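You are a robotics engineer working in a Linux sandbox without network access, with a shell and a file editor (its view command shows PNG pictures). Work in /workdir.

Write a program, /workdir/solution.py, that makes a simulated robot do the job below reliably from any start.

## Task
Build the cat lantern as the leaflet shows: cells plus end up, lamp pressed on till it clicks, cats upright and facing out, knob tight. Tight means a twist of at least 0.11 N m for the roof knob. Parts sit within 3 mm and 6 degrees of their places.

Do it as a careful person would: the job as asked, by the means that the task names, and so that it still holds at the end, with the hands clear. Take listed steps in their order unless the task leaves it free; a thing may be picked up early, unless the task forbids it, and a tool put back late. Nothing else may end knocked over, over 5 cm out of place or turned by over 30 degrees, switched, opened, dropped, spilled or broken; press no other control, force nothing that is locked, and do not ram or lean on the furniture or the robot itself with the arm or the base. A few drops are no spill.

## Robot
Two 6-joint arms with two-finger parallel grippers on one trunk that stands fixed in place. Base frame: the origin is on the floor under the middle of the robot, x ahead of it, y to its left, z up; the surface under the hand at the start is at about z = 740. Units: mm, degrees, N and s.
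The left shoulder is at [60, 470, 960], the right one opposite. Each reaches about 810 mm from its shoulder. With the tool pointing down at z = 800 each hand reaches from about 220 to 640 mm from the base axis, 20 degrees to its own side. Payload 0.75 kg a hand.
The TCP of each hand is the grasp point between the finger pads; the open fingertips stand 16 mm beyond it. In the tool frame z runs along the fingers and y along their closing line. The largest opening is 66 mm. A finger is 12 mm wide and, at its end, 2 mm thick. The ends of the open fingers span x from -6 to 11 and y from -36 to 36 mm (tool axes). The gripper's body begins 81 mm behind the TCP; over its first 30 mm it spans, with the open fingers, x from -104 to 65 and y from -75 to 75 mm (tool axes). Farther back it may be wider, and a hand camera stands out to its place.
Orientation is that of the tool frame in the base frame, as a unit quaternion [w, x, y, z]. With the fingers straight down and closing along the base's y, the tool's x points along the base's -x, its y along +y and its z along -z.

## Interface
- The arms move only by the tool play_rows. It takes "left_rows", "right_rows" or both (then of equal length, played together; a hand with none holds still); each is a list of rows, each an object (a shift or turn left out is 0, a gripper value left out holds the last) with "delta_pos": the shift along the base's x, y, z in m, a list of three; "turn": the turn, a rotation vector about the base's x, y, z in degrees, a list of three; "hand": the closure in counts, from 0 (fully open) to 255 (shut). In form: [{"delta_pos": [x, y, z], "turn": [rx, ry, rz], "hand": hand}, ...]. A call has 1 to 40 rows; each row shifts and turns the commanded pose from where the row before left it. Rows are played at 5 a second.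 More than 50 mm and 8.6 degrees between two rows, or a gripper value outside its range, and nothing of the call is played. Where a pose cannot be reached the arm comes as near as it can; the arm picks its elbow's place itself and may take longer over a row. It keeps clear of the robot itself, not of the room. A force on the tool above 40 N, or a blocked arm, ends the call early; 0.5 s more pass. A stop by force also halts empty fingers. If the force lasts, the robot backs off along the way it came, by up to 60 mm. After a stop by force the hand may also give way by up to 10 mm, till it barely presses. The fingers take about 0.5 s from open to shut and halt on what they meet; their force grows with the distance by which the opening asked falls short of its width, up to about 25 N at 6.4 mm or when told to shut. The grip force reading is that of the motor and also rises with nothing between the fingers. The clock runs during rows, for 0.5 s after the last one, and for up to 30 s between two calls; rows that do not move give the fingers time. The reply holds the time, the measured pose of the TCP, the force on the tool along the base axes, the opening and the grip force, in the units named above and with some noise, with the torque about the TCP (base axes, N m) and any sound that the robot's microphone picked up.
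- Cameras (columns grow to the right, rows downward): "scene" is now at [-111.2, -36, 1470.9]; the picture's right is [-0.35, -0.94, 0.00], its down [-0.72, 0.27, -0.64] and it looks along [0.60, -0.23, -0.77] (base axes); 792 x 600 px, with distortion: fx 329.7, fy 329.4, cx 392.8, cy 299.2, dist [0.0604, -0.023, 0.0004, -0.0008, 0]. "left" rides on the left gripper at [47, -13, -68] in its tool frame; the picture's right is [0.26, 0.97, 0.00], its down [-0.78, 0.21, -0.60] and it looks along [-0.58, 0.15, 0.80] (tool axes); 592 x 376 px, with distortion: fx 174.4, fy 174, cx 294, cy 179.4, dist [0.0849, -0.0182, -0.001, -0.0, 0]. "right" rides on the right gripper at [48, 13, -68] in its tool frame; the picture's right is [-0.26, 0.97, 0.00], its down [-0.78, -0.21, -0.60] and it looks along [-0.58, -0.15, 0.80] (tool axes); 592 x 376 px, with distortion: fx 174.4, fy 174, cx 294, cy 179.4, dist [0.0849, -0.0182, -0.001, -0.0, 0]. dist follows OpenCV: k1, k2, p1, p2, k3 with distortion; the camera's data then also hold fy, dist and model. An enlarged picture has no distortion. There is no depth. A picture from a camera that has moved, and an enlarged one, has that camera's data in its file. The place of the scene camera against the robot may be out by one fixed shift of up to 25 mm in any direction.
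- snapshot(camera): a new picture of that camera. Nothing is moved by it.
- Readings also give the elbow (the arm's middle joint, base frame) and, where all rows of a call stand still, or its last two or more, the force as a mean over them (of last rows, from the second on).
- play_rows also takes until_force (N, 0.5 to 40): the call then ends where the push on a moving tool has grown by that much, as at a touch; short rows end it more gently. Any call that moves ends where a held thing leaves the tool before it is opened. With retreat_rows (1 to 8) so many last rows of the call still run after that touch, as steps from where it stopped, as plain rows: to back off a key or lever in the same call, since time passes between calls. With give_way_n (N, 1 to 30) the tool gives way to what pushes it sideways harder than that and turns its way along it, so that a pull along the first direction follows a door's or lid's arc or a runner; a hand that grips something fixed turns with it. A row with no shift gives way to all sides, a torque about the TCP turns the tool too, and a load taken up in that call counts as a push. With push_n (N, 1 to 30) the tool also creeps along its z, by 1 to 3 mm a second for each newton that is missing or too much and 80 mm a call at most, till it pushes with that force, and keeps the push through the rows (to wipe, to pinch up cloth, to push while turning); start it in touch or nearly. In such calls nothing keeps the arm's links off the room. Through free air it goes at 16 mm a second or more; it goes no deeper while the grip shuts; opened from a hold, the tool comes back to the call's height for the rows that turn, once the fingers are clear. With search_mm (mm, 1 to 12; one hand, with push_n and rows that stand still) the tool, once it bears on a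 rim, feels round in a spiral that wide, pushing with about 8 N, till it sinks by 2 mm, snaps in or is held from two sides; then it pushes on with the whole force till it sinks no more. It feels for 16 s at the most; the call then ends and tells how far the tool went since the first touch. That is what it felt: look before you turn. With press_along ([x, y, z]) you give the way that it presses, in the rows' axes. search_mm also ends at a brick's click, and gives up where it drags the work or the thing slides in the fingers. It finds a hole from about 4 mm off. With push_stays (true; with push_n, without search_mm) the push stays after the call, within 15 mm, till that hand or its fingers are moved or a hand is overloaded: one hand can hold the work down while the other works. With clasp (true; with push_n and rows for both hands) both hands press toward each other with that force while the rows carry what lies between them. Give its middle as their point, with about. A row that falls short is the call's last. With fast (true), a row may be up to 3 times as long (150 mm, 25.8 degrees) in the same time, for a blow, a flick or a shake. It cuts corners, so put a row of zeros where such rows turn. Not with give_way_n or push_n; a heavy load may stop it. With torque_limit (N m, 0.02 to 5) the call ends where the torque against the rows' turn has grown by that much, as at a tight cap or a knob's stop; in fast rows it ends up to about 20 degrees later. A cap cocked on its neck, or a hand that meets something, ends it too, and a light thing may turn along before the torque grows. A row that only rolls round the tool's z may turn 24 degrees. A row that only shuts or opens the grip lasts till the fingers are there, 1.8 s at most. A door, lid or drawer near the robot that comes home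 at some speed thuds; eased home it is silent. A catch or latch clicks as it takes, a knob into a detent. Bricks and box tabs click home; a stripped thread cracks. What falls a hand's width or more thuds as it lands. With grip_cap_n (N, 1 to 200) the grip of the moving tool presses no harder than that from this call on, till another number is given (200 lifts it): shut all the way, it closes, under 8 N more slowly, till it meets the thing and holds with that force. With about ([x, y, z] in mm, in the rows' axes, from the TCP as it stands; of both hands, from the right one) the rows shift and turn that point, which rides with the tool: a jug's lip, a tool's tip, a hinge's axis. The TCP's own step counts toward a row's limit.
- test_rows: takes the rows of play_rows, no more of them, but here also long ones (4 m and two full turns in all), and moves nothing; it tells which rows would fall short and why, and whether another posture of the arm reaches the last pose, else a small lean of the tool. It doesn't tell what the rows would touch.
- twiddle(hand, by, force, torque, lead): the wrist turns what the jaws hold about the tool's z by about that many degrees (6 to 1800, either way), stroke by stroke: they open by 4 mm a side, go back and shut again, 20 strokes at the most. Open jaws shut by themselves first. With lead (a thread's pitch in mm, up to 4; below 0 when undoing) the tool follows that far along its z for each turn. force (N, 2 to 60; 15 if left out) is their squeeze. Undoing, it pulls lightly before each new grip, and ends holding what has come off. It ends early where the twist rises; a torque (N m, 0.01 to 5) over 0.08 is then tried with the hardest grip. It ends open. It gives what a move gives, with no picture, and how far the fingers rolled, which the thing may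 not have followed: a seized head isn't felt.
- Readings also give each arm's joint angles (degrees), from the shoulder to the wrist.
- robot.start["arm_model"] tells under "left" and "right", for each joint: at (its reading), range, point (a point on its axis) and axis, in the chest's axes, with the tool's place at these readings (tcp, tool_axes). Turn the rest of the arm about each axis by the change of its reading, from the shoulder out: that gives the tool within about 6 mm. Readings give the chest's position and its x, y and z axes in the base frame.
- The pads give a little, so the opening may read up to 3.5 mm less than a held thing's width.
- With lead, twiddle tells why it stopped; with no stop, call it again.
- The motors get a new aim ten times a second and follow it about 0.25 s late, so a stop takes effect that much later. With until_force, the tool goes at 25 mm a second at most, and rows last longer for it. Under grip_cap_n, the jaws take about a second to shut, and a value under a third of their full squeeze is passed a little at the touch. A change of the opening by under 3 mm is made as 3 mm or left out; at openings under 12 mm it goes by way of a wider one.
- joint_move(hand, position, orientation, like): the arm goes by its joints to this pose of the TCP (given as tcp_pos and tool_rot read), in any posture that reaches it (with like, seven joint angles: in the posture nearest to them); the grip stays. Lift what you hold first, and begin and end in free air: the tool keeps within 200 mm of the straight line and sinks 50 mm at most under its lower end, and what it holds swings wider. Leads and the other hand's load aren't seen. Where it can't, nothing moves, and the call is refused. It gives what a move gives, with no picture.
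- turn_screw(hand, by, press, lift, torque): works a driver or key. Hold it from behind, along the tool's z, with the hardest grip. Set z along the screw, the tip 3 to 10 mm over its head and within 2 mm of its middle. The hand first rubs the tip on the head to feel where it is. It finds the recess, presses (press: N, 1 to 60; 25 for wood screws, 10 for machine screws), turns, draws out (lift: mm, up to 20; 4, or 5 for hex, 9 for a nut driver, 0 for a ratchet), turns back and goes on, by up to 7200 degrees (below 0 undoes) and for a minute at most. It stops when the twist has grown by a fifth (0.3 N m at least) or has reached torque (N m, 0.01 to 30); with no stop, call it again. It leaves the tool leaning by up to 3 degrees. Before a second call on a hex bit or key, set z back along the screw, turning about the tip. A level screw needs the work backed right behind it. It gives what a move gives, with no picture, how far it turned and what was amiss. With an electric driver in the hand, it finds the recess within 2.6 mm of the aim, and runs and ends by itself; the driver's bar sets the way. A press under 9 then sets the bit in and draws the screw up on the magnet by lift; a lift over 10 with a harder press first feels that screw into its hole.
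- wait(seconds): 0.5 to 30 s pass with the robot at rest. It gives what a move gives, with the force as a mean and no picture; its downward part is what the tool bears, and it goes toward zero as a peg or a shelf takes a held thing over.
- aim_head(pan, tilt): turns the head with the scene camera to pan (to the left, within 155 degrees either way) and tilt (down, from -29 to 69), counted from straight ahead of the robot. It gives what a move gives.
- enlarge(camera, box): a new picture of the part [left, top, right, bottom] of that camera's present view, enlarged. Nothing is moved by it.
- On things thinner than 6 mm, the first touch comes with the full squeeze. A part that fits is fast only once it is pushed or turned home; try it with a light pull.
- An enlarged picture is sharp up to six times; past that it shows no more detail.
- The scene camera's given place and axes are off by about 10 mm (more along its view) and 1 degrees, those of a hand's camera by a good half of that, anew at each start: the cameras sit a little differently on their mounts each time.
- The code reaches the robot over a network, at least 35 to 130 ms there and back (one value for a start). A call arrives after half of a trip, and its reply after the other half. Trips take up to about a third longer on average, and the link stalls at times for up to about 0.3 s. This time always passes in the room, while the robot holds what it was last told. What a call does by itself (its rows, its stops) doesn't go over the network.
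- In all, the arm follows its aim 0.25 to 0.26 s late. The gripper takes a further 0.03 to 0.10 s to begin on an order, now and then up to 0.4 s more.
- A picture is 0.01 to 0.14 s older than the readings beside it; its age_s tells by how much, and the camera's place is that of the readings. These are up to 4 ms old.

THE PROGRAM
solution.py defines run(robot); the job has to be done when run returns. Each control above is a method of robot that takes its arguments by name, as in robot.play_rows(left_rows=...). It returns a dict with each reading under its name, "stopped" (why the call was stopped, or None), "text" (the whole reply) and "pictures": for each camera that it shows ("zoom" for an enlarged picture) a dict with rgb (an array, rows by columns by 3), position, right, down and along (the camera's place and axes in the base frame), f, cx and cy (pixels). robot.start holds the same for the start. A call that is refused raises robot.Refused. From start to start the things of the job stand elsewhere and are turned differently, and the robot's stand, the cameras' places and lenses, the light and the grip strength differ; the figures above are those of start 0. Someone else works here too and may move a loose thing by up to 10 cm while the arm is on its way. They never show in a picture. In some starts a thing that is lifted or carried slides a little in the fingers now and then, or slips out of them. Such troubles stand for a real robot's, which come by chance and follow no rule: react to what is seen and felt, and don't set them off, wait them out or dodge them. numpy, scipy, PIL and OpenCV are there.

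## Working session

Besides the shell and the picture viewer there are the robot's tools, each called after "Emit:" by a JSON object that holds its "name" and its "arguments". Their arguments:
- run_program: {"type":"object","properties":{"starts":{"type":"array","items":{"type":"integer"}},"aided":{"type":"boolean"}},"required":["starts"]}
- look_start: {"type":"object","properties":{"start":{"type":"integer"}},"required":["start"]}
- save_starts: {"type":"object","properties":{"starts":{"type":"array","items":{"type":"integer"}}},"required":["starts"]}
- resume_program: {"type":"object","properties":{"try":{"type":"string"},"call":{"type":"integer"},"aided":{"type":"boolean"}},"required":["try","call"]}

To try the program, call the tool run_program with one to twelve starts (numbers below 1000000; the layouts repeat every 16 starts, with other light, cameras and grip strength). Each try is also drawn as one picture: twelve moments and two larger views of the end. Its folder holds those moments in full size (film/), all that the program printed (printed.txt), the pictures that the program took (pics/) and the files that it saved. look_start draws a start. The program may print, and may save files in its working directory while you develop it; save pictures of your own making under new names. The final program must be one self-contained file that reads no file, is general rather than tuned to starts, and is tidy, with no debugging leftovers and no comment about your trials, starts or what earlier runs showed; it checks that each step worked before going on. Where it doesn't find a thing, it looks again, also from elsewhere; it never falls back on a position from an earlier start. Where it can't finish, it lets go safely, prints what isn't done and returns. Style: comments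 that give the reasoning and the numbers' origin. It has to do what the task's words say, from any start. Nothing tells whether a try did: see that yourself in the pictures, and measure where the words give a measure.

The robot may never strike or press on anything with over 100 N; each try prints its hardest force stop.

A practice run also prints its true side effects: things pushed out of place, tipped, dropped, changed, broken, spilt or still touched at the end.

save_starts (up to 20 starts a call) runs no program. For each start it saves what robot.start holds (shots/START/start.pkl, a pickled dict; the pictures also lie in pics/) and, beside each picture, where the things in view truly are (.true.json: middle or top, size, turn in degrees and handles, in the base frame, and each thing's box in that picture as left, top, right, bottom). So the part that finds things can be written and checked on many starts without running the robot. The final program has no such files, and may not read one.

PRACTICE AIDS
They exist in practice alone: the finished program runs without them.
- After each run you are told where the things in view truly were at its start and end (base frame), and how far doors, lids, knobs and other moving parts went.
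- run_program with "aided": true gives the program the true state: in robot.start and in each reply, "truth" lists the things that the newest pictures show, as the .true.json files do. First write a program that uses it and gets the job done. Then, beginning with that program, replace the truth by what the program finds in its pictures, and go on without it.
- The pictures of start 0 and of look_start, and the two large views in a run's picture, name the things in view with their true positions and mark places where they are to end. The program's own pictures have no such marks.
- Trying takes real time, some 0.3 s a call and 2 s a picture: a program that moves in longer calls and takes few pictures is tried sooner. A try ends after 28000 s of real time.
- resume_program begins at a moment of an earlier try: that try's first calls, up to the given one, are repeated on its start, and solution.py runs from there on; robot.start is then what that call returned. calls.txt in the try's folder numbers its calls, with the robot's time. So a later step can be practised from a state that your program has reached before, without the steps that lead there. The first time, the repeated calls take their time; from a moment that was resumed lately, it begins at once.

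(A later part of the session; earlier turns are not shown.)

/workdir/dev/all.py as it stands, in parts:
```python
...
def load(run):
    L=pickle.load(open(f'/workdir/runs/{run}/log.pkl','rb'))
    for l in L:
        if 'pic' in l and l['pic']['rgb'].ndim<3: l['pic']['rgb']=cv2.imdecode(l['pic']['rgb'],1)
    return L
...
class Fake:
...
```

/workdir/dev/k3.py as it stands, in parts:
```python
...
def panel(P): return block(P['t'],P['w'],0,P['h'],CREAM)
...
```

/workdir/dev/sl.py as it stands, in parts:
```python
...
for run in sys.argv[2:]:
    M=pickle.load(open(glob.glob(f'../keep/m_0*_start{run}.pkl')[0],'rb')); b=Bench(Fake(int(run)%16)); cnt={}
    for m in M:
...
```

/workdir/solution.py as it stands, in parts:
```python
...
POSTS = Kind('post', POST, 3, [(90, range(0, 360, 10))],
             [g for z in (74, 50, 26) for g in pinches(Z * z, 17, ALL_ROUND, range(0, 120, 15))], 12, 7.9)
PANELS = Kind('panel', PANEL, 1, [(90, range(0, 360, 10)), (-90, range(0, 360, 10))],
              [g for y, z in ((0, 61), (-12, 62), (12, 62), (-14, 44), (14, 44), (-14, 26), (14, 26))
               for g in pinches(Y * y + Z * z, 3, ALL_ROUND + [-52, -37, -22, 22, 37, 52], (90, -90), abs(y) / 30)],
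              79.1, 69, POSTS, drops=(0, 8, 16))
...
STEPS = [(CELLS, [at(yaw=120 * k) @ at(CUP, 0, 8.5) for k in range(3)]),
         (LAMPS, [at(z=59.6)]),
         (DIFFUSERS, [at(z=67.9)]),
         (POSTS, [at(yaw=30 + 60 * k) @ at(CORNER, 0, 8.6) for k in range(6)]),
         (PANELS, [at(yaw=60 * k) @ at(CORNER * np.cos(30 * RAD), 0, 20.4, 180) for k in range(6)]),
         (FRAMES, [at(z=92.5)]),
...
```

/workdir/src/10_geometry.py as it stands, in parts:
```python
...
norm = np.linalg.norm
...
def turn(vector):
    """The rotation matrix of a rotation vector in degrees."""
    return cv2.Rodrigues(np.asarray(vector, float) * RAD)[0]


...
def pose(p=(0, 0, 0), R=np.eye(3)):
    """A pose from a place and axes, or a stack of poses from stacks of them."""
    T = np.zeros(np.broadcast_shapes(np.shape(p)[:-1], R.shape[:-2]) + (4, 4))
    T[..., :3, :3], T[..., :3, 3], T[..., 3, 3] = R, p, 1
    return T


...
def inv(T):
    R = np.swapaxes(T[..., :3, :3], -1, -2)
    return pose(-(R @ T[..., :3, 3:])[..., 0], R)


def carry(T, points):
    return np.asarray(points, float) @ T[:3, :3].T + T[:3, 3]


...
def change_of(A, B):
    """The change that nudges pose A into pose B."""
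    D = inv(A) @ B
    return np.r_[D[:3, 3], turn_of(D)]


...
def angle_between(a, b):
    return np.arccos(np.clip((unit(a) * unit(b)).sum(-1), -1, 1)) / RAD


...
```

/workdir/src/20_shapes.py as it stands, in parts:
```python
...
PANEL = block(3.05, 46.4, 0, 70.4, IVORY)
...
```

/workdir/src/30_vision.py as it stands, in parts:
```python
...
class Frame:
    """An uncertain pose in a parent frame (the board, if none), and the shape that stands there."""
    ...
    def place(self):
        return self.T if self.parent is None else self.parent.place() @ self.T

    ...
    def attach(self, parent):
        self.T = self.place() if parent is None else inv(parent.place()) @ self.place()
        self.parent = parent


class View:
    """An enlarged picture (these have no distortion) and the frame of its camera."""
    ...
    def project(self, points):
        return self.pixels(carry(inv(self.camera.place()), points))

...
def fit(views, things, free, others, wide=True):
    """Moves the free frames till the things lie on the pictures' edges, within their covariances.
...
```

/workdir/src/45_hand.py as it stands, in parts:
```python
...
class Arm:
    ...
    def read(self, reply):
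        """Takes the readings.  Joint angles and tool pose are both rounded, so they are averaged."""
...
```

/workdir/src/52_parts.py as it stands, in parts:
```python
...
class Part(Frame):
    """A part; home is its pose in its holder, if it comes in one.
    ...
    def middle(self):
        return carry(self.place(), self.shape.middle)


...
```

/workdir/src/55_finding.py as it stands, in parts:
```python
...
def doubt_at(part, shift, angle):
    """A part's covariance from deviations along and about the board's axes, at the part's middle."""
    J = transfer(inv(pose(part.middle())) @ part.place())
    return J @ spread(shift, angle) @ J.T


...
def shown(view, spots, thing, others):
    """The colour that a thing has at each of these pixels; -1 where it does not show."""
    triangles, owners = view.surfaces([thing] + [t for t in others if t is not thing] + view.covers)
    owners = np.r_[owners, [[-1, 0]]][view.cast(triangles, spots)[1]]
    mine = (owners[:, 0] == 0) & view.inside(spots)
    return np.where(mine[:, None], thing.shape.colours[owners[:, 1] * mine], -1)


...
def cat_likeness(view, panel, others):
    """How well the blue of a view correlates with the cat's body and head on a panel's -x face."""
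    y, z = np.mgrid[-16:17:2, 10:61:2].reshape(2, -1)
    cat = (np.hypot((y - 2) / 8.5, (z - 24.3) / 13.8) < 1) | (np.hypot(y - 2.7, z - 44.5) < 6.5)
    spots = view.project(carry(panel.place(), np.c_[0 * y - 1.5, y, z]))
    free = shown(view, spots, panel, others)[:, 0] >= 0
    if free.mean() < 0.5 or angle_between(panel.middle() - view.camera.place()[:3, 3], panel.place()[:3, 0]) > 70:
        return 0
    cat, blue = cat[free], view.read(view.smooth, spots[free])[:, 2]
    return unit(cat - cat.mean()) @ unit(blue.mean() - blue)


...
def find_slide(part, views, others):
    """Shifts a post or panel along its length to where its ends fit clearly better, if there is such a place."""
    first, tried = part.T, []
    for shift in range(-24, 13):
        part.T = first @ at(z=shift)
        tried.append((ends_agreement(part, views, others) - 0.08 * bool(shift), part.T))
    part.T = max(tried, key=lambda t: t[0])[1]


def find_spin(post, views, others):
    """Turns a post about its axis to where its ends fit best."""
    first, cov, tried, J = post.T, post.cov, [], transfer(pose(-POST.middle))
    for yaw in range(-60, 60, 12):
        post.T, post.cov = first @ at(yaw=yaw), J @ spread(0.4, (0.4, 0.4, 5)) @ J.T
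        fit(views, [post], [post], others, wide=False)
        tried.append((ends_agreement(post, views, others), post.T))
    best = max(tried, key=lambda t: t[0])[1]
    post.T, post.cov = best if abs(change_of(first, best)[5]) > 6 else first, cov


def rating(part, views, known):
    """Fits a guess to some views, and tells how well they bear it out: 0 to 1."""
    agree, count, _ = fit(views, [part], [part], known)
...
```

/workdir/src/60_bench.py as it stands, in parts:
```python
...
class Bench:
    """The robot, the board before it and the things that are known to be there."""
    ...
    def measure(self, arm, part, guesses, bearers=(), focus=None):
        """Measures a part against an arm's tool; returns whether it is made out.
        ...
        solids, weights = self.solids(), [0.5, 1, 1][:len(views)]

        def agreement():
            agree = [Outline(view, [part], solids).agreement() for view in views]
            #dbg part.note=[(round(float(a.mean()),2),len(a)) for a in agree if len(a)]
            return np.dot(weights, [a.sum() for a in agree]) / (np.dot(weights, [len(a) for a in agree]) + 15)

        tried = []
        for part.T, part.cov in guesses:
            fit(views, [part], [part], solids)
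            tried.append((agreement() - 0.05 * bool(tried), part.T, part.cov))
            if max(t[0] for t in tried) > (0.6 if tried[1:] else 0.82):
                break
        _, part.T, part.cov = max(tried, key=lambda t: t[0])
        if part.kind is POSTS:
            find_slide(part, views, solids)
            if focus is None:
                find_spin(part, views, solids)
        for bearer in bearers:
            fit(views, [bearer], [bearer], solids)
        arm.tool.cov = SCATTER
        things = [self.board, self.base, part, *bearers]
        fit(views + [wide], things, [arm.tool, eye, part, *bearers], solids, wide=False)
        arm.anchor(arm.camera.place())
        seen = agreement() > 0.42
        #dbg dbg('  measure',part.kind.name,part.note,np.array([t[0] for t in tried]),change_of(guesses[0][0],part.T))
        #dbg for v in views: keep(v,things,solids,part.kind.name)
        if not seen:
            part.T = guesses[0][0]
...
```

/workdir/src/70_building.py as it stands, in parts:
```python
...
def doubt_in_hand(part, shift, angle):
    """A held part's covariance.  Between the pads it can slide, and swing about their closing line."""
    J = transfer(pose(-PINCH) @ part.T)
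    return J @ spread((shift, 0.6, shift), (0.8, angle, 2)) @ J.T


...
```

```bash
cd /workdir && python - <<'E'
def sub(f,a,b,n=1):
    s=open(f).read(); assert s.count(a)>=1,(f,a); assert n==0 or s.count(a)==n,(f,a,s.count(a)); open(f,'w').write(s.replace(a,b))
f='src/60_bench.py'
sub(f,'''        for part.T, part.cov in guesses:
            fit(views, [part], [part], solids)
            tried.append((agreement() - 0.05 * bool(tried), part.T, part.cov))
            if max(t[0] for t in tried) > (0.6 if tried[1:] else 0.82):
                break
        _, part.T, part.cov = max(tried, key=lambda t: t[0])
        if part.kind is POSTS:
            find_slide(part, views, solids)
            if focus is None:
                find_spin(part, views, solids)
''','''        for part.T, part.cov in guesses:
            fit(views, [part], [part], solids)
            if part.kind is PANELS and find_slide(part, views, solids):
                fit(views, [part], [part], solids, wide=False)
            tried.append((agreement() - 0.05 * bool(tried), part.T, part.cov))
            if max(t[0] for t in tried) > (0.6 if tried[1:] and part.kind is not PANELS else 0.82):
                break
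        _, part.T, part.cov = max(tried, key=lambda t: t[0])
        if part.kind is POSTS:
            find_slide(part, views, solids)
            if focus is None:
                find_spin(part, views, solids)
''')
f='src/55_finding.py'
sub(f,'''    part.T = max(tried, key=lambda t: t[0])[1]


def find_spin''','''    best = max(tried, key=lambda t: t[0])[1]
    part.T = best
    return norm(best - first) > 0


def find_spin''')
E
cd dev && (time python sl.py panel 65) 2>&1 | tail -20; ls ../keep; cat collect.py
```

```text
65 523 panel 3 ['0.2/0.0', '0.2/0.0', '0.2/0.1', '0.2/0.0', '0.1/0.0']
65 558 panel 3 ['0.2/0.3', '0.5/0.1', '0.2/0.3', '0.2/0.2', '0.2/0.1']
65 573 panel 4 ['0.1/0.1', '2.3/1.0', '1.1/1.4', '5.7/4.0', '0.1/0.1']
65 613 panel 3 ['0.2/0.2', '0.1/0.2', '0.1/0.2', '0.3/0.4', '0.1/0.1']
65 633 panel 4 ['0.1/0.1', '0.1/0.1', '0.1/0.1', '0.1/0.1', '0.1/0.1']
65 674 panel 3 ['0.1/0.1', '0.3/0.2', '0.2/0.1', '0.2/0.1', '0.2/0.1']
65 710 panel 3 ['0.4/0.2', '0.4/0.2', '0.4/0.2', '0.4/0.2', '0.4/0.2']
65 733 panel 4 ['0.3/0.1', '0.3/0.1', '0.3/0.2', '0.3/0.1', '0.3/0.1']
65 773 panel 4 ['0.2/0.2', '2.0/0.4', '0.2/0.2', '0.2/0.2', '0.2/0.2']
65 822 panel 3 ['0.4/0.1', '0.5/0.1', '0.4/0.1', '0.4/0.1', '0.5/0.1']
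65 839 panel 4 ['0.2/0.1', '0.3/0.1', '3.9/0.6', '0.2/0.1', '0.3/0.1']

real	1m44.148s
user	3m23.886s
sys	0m0.446s
007_start10
008_start16
008_start17
009_start18
009_start19
009_start20
009_start21
009_start22
009_start23
009_start24
010_start25
010_start26
010_start27
010_start28
010_start29
010_start30
010_start31
011_start21
011_start23
011_start24
011_start26
013_start21
013_start23
013_start24
013_start26
019_start49
019_start50
019_start51
019_start52
019_start53
019_start54
019_start57
019_start59
019_start60
019_start61
019_start62
019_start63
drop
m_018_start32.pkl
m_018_start36.pkl
m_018_start39.pkl
m_018_start40.pkl
m_018_start42.pkl
m_019_start53.pkl
m_019_start54.pkl
m_019_start57.pkl
m_019_start60.pkl
m_019_start62.pkl
m_019_start63.pkl
m_020_start64.pkl
m_020_start65.pkl
m_020_start66.pkl
m_020_start67.pkl
m_020_start68.pkl
m_020_start71.pkl
m_020_start72.pkl
m_020_start74.pkl
m_020_start75.pkl
m_020_start76.pkl
m_020_start77.pkl
m_020_start79.pkl
post_65.pkl
sol013.py
sv_018_start32.pkl
sv_018_start36.pkl
sv_018_start39.pkl
sv_018_start40.pkl
sv_018_start42.pkl
sv_019_start49.pkl
sv_019_start50.pkl
sv_019_start51.pkl
sv_019_start52.pkl
sv_019_start53.pkl
sv_019_start54.pkl
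sv_019_start57.pkl
sv_019_start59.pkl
sv_019_start60.pkl
sv_019_start61.pkl
sv_019_start62.pkl
sv_019_start63.pkl
# collect.py RUN CALL : replays runs/RUN from the fill that begins at CALL, and saves each measure's views and poses to keep/m_RUN.pkl
import sys,glob,pickle,re,os,cv2
d=glob.glob('/workdir/runs/'+sys.argv[1])[0]; N=int(sys.argv[2]); END=int(sys.argv[3]) if len(sys.argv)>3 else 99999
src=open(d+'/solution.py').read().split('# ---- dev harness')[0]
exec(src); exec(open('/workdir/dev/state.py').read()); ALL=[]
def dbg(*a): pass
def keep(*a): pass
def mark(b): pass
L=pickle.load(open(d+'/log.pkl','rb')); files=sorted(glob.glob(d+'/pics/*_zoom.png'),key=lambda f:int(f.split('/')[-1].split('_')[0]))
class R:
    start=L[0][2]; n=N; k=sum(l[0]=='enlarge' for l in L[:N+1]); Refused=KeyError
    def __getattr__(s,name):
        def g(**k):
            s.n+=1; nm,kk,r=L[s.n]
            if s.n>END: raise SystemExit
            if nm!=name: print('differs at',s.n,k,kk); raise SystemExit
            if name=='enlarge': r=dict(r,pictures={'zoom':dict(r['pictures']['zoom'],rgb=cv2.imread(files[s.k])[...,::-1].copy())}); s.k+=1
            return r
        return g
r=R(); S=pickle.load(open(d+'/states.pkl','rb'))[N]; M=[]
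Builder.survey=lambda self: load_state(self.bench,S)
look=Bench.look; seen=[]
def lk(self,*a,**k): v=look(self,*a,**k); v.png=cv2.imencode('.png',cv2.imread(files[r.k-1])[...,::-1])[1]; seen.append(v); return v
Bench.look=lk; meas=Bench.measure
def ms(self,arm,part,guesses,bearers=(),focus=None):
    seen.clear(); a=meas(self,arm,part,guesses,bearers,focus)
    M.append(dict(bodies=[[b.place() for b in x.body] for x in self.arms],deck=self.deck.T,inhand=part.parent is not None,n=r.n,agree=a,side=arm.side,held=part.parent is arm.tool,kind=part.kind.name,tool=arm.tool.T,width=arm.width,forearm=arm.forearm.T,part=self.parts.index(part),
        parts=[(p.kind.name,p.place()) for p in self.parts],
        views=[dict(png=v.png,f=v.f,cx=v.centre[0],cy=v.centre[1],cam=v.camera.place(),scene=v.camera is not arm.camera) for v in seen]))
    seen.clear(); return a
Bench.measure=ms
try: run(r)
finally: pickle.dump(M,open('/workdir/keep/m_%s.pkl'%sys.argv[1],'wb')); print(len(M),r.n)
```

```bash
cd /workdir/dev && cat > sl0.py <<'E'
# offline: does Bench.measure stay put on recorded measures (held or not)?  sl0.py kinds runs...
from all import *
K={k.name:k for k,_ in STEPS}; kinds=sys.argv[1].split(',')
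for run in sys.argv[2:]:
    M=pickle.load(open(glob.glob(f'../keep/m_0*_start{run}.pkl')[0],'rb')); b=Bench(Fake(int(run)%16)); n=0; bad=[]; low=[]
    for m in M:
        if m['kind'] not in kinds or 'bodies' not in m or not m['agree']: continue
        arm=b.arms[m['side']=='left']; b.deck.T=m['deck']
        for a,B in zip(b.arms,m['bodies']):
            a.tool.T=B[2]; a.forearm.T=B[3]
            for f,T in zip(a.fingers,B): f.T=inv(B[2])@T
        b.parts=[Part(K[n_],T) for n_,T in m['parts']]; part=b.parts[m['part']]; P0=part.T
        if m['held']: part.attach(arm.tool)
        tool=arm.tool.T
        k=max(i for i,v in enumerate(m['views']) if v['scene']); vs=[m['views'][0]]+m['views'][k:]
        arm.camera.T=inv(tool)@vs[-1]['cam']; b.eye.T=vs[1]['cam']
        b.locate_tool=lambda *a:True; arm.anchor=lambda *a:None
        it=iter(vs); b.look=lambda a,*x,**k:(lambda v:View(dict(v,rgb=cv2.imdecode(v['png'],1)),b.eye if v['scene'] else arm.camera))(next(it))
        if m['held']: g=[(part.T,doubt_in_hand(part,*x)) for x in ((0.7,0.8),(2,4),(5,14))]
        else: c=doubt_at(part,(2,2,.7),(1.5,1.5,3)); g=[(part.T,c),(part.T,9*c)]
        seen=b.measure(arm,part,g,(),np.zeros((1,3)) if len(vs)>3 else None); e=change_of(P0,part.place()); n+=1
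        if not seen or norm(e[:3])>1 or norm(e[3:])>3: bad.append((m['n'],m['kind'],'held' if m['held'] else 'free',len(vs),seen,np.round(e,1).tolist()))
    print(run,n,*bad,sep='\n   ',flush=True)
E
python - <<'E'
import pickle,glob,collections
for f in sorted(glob.glob('/workdir/keep/m_*.pkl')):
    M=pickle.load(open(f,'rb')); print(f[-16:],dict(collections.Counter(m['kind'] for m in M)),'bodies' in M[0] if M else None)
E
(time python sl0.py panel,post 65) 2>&1 | tail -30
```

```text
_018_start32.pkl {'knob': 16} False
_018_start36.pkl {'knob': 4} False
_018_start39.pkl {'knob': 18} False
_018_start40.pkl {'knob': 18} False
_018_start42.pkl {'knob': 24} False
_019_start53.pkl {'cell': 16, 'lamp': 7, 'diffuser': 5, 'post': 8} False
_019_start54.pkl {'cell': 25, 'lamp': 7, 'diffuser': 6, 'post': 32, 'panel': 13} False
_019_start57.pkl {'cell': 19, 'lamp': 9, 'diffuser': 5, 'post': 30, 'panel': 18} False
_019_start60.pkl {'cell': 29, 'lamp': 12, 'diffuser': 6, 'post': 32, 'panel': 7} False
_019_start62.pkl {'cell': 20, 'lamp': 7, 'diffuser': 5, 'post': 31, 'panel': 15} False
_019_start63.pkl {'cell': 15, 'lamp': 7, 'diffuser': 5, 'post': 32, 'panel': 17} False
_020_start64.pkl {'post': 84} True
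_020_start65.pkl {'cell': 22, 'lamp': 7, 'diffuser': 8, 'post': 30, 'panel': 53, 'top frame': 5, 'roof': 5, 'knob': 6} True
_020_start66.pkl {'post': 34} True
_020_start67.pkl {'post': 30} True
_020_start68.pkl {'post': 31} True
_020_start71.pkl {'post': 30} True
_020_start72.pkl {'post': 32} True
_020_start74.pkl {'post': 31} True
_020_start75.pkl {'post': 33} True
_020_start76.pkl {'post': 30} True
_020_start77.pkl {'post': 31} True
_020_start79.pkl {'post': 31} True
65
   83
   (750, 'panel', 'free', 3, np.True_, [0.4, 1.2, -0.6, 0.2, -0.2, 0.2])

real	2m11.202s
user	4m15.333s
sys	0m0.419s
```

```bash
cd /workdir/dev && cat ../src/10_geometry.py | sed -n 1,110p; cat > c2.py <<'E'
from all import *
K={k.name:k for k,_ in STEPS}
FL=[pose(PANEL.middle,turn(a*180))@pose(-PANEL.middle) for a in (0*X,X,Y,Z)]
for run in sys.argv[1:]:
    M=pickle.load(open(glob.glob(f'../keep/m_0*_start{run}.pkl')[0],'rb')); b=Bench(Fake(int(run)%16))
    for m in M:
        if m['kind']!='panel' or not m['held']: continue
        P=[Part(K[n_],T) for n_,T in m['parts']]; part=P.pop(m['part'])
        if 'bodies' in m:
            for a,B in zip(b.arms,m['bodies']):
                a.tool.T=B[2]; a.forearm.T=B[3]
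                for f,T in zip(a.fingers,B): f.T=inv(B[2])@T
        else:
            a=b.arms[m['side']=='left']; a.tool.T=m['tool']; a.forearm.T=m['forearm']
        v=[v for v in m['views'] if v['scene']][-1]; v=View(dict(v,rgb=cv2.imdecode(v['png'],1)),Frame(v['cam']))
        ang=angle_between(part.middle()-v.camera.place()[:3,3],part.T[:3,0])
        print(run,m['n'],'%.0f'%ang,part.middle().round(),np.round([cat_likeness(v,Frame(part.T@F,shape=PANEL),P+b.arms[0].body+b.arms[1].body) for F in FL],2))
E
python c2.py 65 57 63 62| awk '($3<70||$3>110)'
```

```text
from contextlib import suppress

import cv2
import numpy as np
from scipy.optimize import linear_sum_assignment
from scipy.spatial import cKDTree
from scipy.spatial.transform import Rotation

# ---------------------------------------------------------------- poses
# A pose is a 4x4 matrix in mm.  A small change of one is a 6-vector in its own
# axes: a shift in mm, then a turn in degrees.

X, Y, Z = np.eye(3)
RAD = np.pi / 180
norm = np.linalg.norm


def unit(v):
    return v / np.maximum(norm(v, axis=-1, keepdims=True), 1e-12)


def turn(vector):
    """The rotation matrix of a rotation vector in degrees."""
    return cv2.Rodrigues(np.asarray(vector, float) * RAD)[0]


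def turn_of(R):
    return Rotation.from_matrix(R[:3, :3]).as_rotvec(degrees=True)


def pose(p=(0, 0, 0), R=np.eye(3)):
    """A pose from a place and axes, or a stack of poses from stacks of them."""
    T = np.zeros(np.broadcast_shapes(np.shape(p)[:-1], R.shape[:-2]) + (4, 4))
    T[..., :3, :3], T[..., :3, 3], T[..., 3, 3] = R, p, 1
    return T


def at(x=0, y=0, z=0, yaw=0):
    return pose((x, y, z), turn(Z * yaw))


def inv(T):
    R = np.swapaxes(T[..., :3, :3], -1, -2)
    return pose(-(R @ T[..., :3, 3:])[..., 0], R)


def carry(T, points):
    return np.asarray(points, float) @ T[:3, :3].T + T[:3, 3]


def nudged(T, change):
    return T @ pose(change[:3], turn(change[3:]))


def change_of(A, B):
    """The change that nudges pose A into pose B."""
    D = inv(A) @ B
    return np.r_[D[:3, 3], turn_of(D)]


def shifted(T, shift):
    return pose(T[..., :3, 3] + shift, T[..., :3, :3])


def spread(shift, angle):
    """The covariance of a pose from its standard deviations in mm and degrees."""
    return np.diag(np.r_[np.ones(3) * shift, np.ones(3) * angle] ** 2)


def transfer(T):
    """The matrix that turns a change of a frame into that of a frame fixed to it at T."""
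    A = np.zeros((6, 6))
    A[:3, :3] = A[3:, 3:] = T[:3, :3].T
    A[:3, 3:] = T[:3, :3].T @ np.cross(np.eye(3), T[:3, 3]).T * RAD
    return A


def heading(angle):
    return np.array([np.cos(angle * RAD), np.sin(angle * RAD), 0])


def bearing(v):
    return np.arctan2(v[1], v[0]) / RAD


def wrapped(angle, period=360):
    return (angle + period / 2) % period - period / 2


def angle_between(a, b):
    return np.arccos(np.clip((unit(a) * unit(b)).sum(-1), -1, 1)) / RAD


# ---------------------------------------------------------------- shapes

class Shape:
    """A surface: triangles with their colours, and the edges that may show in a picture."""

    def __init__(self, triangles, colours, edges, normals, sharp):
        self.triangles, self.colours = triangles, colours
        self.edges, self.normals, self.sharp = edges, normals, sharp
        corners = triangles.reshape(-1, 3)
        self.low, self.high = corners.min(0), corners.max(0)
        self.middle = (self.low + self.high) / 2
        self.radius = norm(corners - self.middle, axis=1).max()

    def moved(self, T):
        return Shape(carry(T, self.triangles), self.colours, carry(T, self.edges),
                     self.normals @ T[:3, :3].T, self.sharp)
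Traceback (most recent call last):
  File "/workdir/dev/c2.py", line 17, in <module>
    print(run,m['n'],'%.0f'%ang,part.middle().round(),np.round([cat_likeness(v,Frame(part.T@F,shape=PANEL),P+b.arms[0].body+b.arms[1].body) for F in FL],2))
                                                                ~~~~~~~~~~~~^^^^^^^^^^^^^^^^^^^^^^^^^^^^^^^^^^^^^^^^^^^^^^^^^^^^^^^^^^^^^^^
  File "/workdir/src/55_finding.py", line 71, in cat_likeness
    if free.mean() < 0.5 or angle_between(panel.middle() - view.camera.place()[:3, 3], panel.place()[:3, 0]) > 70:
                                          ^^^^^^^^^^^^
AttributeError: 'Frame' object has no attribute 'middle'
```

```bash
cd /workdir/dev && sed -i 's/Frame(part.T@F,shape=PANEL)/Part(PANELS,part.T@F)/' c2.py && python c2.py 65 57 63 62 54| awk '($3<70||$3>110)'
```

```text
65 523 115 [-67. 130. 188.] [ 0.    0.   -0.06 -0.1 ]
65 540 115 [-66. 130. 190.] [ 0.    0.   -0.06 -0.35]
65 545 144 [-81. 133. 197.] [ 0.    0.    0.01 -0.02]
65 558 145 [-80. 133. 197.] [ 0.    0.   -0.06 -0.11]
65 595 115 [-64. 124. 185.] [ 0.    0.   -0.2  -0.07]
65 608 114 [-65. 125. 186.] [ 0.    0.   -0.5   0.02]
65 613 138 [ 48.  -0. 147.] [ 0.    0.   -0.14 -0.19]
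65 618 137 [ 46.   0. 139.] [ 0.    0.   -0.15 -0.17]
65 628 137 [ 46.  -0. 139.] [ 0.    0.   -0.15 -0.18]
65 633 137 [ 46.  -0. 124.] [ 0.    0.   -0.16 -0.15]
65 656 65 [-63. 124. 183.] [0.72 0.05 0.   0.  ]
65 669 65 [-64. 126. 185.] [0.74 0.14 0.   0.  ]
65 710 65 [-69. 123. 192.] [0.71 0.07 0.   0.  ]
65 723 65 [-68. 123. 195.] [0.62 0.14 0.   0.  ]
65 728 62 [-25.  39. 146.] [0.45 0.3  0.   0.  ]
65 733 62 [-25.  40. 140.] [0.46 0.32 0.   0.  ]
65 738 63 [-25.  39. 124.] [0.5  0.35 0.   0.  ]
65 768 48 [-48.  -0. 149.] [0.77 0.09 0.   0.  ]
65 773 47 [-48.  -0. 141.] [0.76 0.08 0.   0.  ]
65 778 48 [-48.   0. 124.] [0.77 0.08 0.   0.  ]
65 804 66 [-62. 148. 181.] [0.75 0.14 0.   0.  ]
65 822 66 [-62. 149. 184.] [0.77 0.21 0.   0.  ]
65 827 124 [ 24. -41. 148.] [ 0.    0.   -0.07 -0.31]
65 832 123 [ 22. -40. 138.] [ 0.    0.    0.07 -0.35]
65 839 123 [ 23. -41. 123.] [ 0.    0.   -0.07 -0.47]
57 574 133 [ 46.  -1. 146.] [0 0 0 0]
57 579 133 [ 47.   1. 140.] [0 0 0 0]
57 585 132 [ 46.  -0. 123.] [0 0 0 0]
63 461 136 [ 47.  -2. 149.] [0.   0.   0.23 0.08]
63 466 136 [ 46.   0. 140.] [0.   0.   0.23 0.11]
63 472 135 [ 46.   1. 122.] [0.  0.  0.2 0.1]
63 495 114 [-71.  20. 201.] [ 0.    0.    0.06 -0.2 ]
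63 509 113 [-71.  20. 204.] [ 0.    0.   -0.02  0.29]
62 523 116 [-65. 171. 186.] [ 0.    0.   -0.23 -0.2 ]
62 540 114 [-65. 170. 186.] [ 0.    0.   -0.3  -0.26]
62 545 137 [ 47.  -2. 148.] [ 0.    0.   -0.18 -0.21]
62 550 136 [ 45.  -1. 138.] [ 0.    0.   -0.2  -0.21]
62 555 136 [ 47.  -1. 125.] [ 0.    0.   -0.21 -0.22]
54 543 114 [-66. 129. 188.] [ 0.    0.    0.01 -0.1 ]
54 557 114 [-66. 128. 190.] [ 0.    0.   -0.14 -0.25]
54 562 146 [-81. 132. 198.] [ 0.    0.   -0.09 -0.18]
54 579 146 [-80. 132. 200.] [ 0.    0.   -0.02 -0.17]
```

```bash
cd /workdir/dev && cat > c3.py <<'E'
from all import *
K={k.name:k for k,_ in STEPS}; out=[]
M=pickle.load(open('../keep/m_020_start65.pkl','rb'))
for m in M:
    if m['n'] in (656,723,728,738,768,778,822,558,613):
        P=[Part(K[n_],T) for n_,T in m['parts']]; part=P.pop(m['part'])
        v=[v for v in m['views'] if v['scene']][-1]; rgb=cv2.imdecode(v['png'],1); v=View(dict(v,rgb=rgb),Frame(v['cam']))
        z,y=np.mgrid[75:-5:-0.25,27:-27:-0.25]
        px=v.project(carry(part.T,np.stack([0*y-1.5,y,z],-1)))
        im=cv2.remap(rgb,px.astype(np.float32),None,cv2.INTER_LINEAR)
        cat=((np.hypot((y - 2) / 8.5, (z - 24.3) / 13.8) < 1) | (np.hypot(y - 2.7, z - 44.5) < 6.5)).astype(np.uint8)
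        im2=im.copy(); cv2.drawContours(im2,cv2.findContours(cat,cv2.RETR_LIST,cv2.CHAIN_APPROX_NONE)[0],-1,(255,0,0),1)
        out.append(im2)
cv2.imwrite('../pics/cats.png',np.hstack(out)[...,::-1])
E
python c3.py
```

```text
(no output)
```

View /workdir/pics/cats.png

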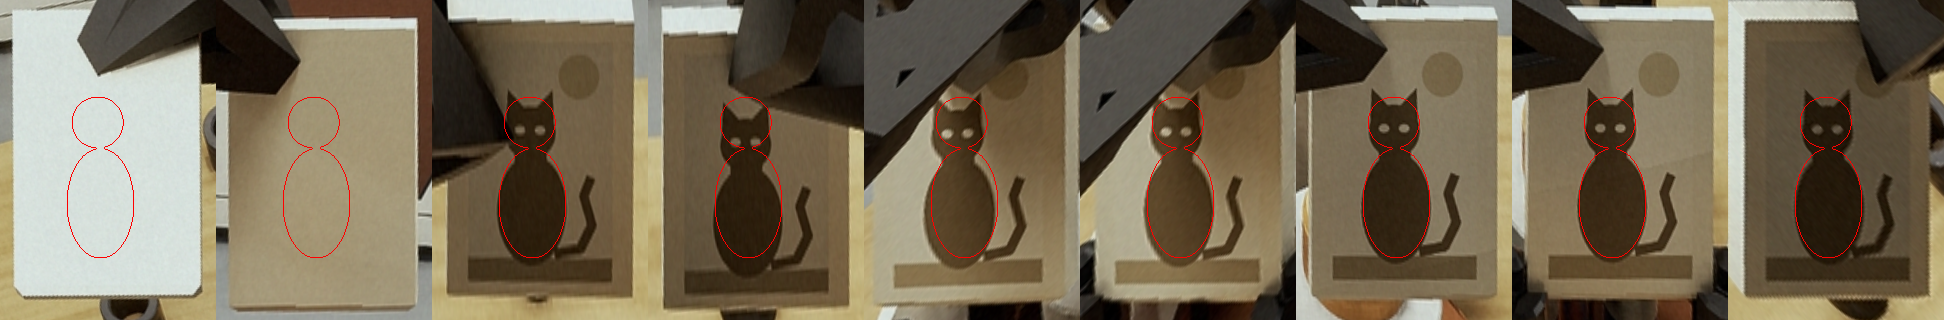

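```bash
cd /workdir && python - <<'E'
def sub(f,a,b,n=1):
    s=open(f).read(); assert s.count(a)>=1,(f,a); assert n==0 or s.count(a)==n,(f,a,s.count(a)); open(f,'w').write(s.replace(a,b))
f='src/55_finding.py'
sub(f,'''    y, z = np.mgrid[-16:17:2, 10:61:2].reshape(2, -1)
    cat = (np.hypot((y - 2) / 8.5, (z - 24.3) / 13.8) < 1) | (np.hypot(y - 2.7, z - 44.5) < 6.5)
    spots = view.project(carry(panel.place(), np.c_[0 * y - 1.5, y, z]))
    free = shown(view, spots, panel, others)[:, 0] >= 0
''','''    y, z = np.mgrid[-10:17:2, 12:61:2].reshape(2, -1)
    cat = (np.hypot((y - 2) / 8.5, (z - 23.8) / 13.8) < 1) | (np.hypot(y - 2.7, z - 43.5) < 6.5)
    spots = view.project(carry(panel.place(), np.c_[0 * y - 1.5, y, z]))
    # The fingers are as dark as the cat, so spots within 4 mm of them do not count.
    free = np.uint8(shown(view, spots, panel, others)[:, 0] >= 0).reshape(14, -1)
    free = cv2.erode(free, np.ones((5, 5), np.uint8)).ravel() > 0
''')
E
cd dev; python c2.py 65 57 63 62 54| awk '($3<70||$3>110)' | cut -c1-70 | awk '{print}' | head -50
```

```text
65 523 115 [-67. 130. 188.] [ 0.    0.   -0.24  0.05]
65 540 115 [-66. 130. 190.] [ 0.    0.    0.12 -0.48]
65 545 144 [-81. 133. 197.] [ 0.    0.   -0.   -0.11]
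65 558 145 [-80. 133. 197.] [ 0.    0.    0.05 -0.05]
65 595 115 [-64. 124. 185.] [ 0.    0.   -0.19 -0.1 ]
65 608 114 [-65. 125. 186.] [ 0.    0.   -0.46 -0.07]
65 613 138 [ 48.  -0. 147.] [ 0.    0.   -0.21 -0.01]
65 618 137 [ 46.   0. 139.] [ 0.    0.   -0.25  0.1 ]
65 628 137 [ 46.  -0. 139.] [ 0.    0.   -0.25  0.07]
65 633 137 [ 46.  -0. 124.] [ 0.    0.   -0.28  0.19]
65 656 65 [-63. 124. 183.] [ 0.88 -0.07  0.    0.  ]
65 669 65 [-64. 126. 185.] [0.87 0.06 0.   0.  ]
65 710 65 [-69. 123. 192.] [0.84 0.07 0.   0.  ]
65 723 65 [-68. 123. 195.] [0.78 0.01 0.   0.  ]
65 728 62 [-25.  39. 146.] [0.63 0.13 0.   0.  ]
65 733 62 [-25.  40. 140.] [0.67 0.17 0.   0.  ]
65 738 63 [-25.  39. 124.] [0.69 0.22 0.   0.  ]
65 768 48 [-48.  -0. 149.] [ 0.9  -0.03  0.    0.  ]
65 773 47 [-48.  -0. 141.] [ 0.89 -0.03  0.    0.  ]
65 778 48 [-48.   0. 124.] [ 0.89 -0.02  0.    0.  ]
65 804 66 [-62. 148. 181.] [ 0.88 -0.01  0.    0.  ]
65 822 66 [-62. 149. 184.] [0.9  0.06 0.   0.  ]
65 827 124 [ 24. -41. 148.] [ 0.    0.    0.12 -0.4 ]
65 832 123 [ 22. -40. 138.] [ 0.    0.    0.28 -0.43]
65 839 123 [ 23. -41. 123.] [ 0.    0.    0.11 -0.58]
57 574 133 [ 46.  -1. 146.] [0 0 0 0]
57 579 133 [ 47.   1. 140.] [0 0 0 0]
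57 585 132 [ 46.  -0. 123.] [0 0 0 0]
63 461 136 [ 47.  -2. 149.] [0 0 0 0]
63 466 136 [ 46.   0. 140.] [0 0 0 0]
63 472 135 [ 46.   1. 122.] [0 0 0 0]
63 495 114 [-71.  20. 201.] [ 0.    0.    0.19 -0.24]
63 509 113 [-71.  20. 204.] [ 0.    0.   -0.02  0.34]
62 523 116 [-65. 171. 186.] [ 0.    0.   -0.12 -0.32]
62 540 114 [-65. 170. 186.] [ 0.    0.   -0.42 -0.22]
62 545 137 [ 47.  -2. 148.] [ 0.    0.   -0.22 -0.15]
62 550 136 [ 45.  -1. 138.] [ 0.    0.   -0.23 -0.15]
62 555 136 [ 47.  -1. 125.] [ 0.    0.   -0.26 -0.13]
54 543 114 [-66. 129. 188.] [ 0.    0.    0.12 -0.15]
54 557 114 [-66. 128. 190.] [ 0.    0.   -0.22 -0.17]
54 562 146 [-81. 132. 198.] [ 0.    0.   -0.18 -0.1 ]
54 579 146 [-80. 132. 200.] [ 0.    0.    0.08 -0.21]
```

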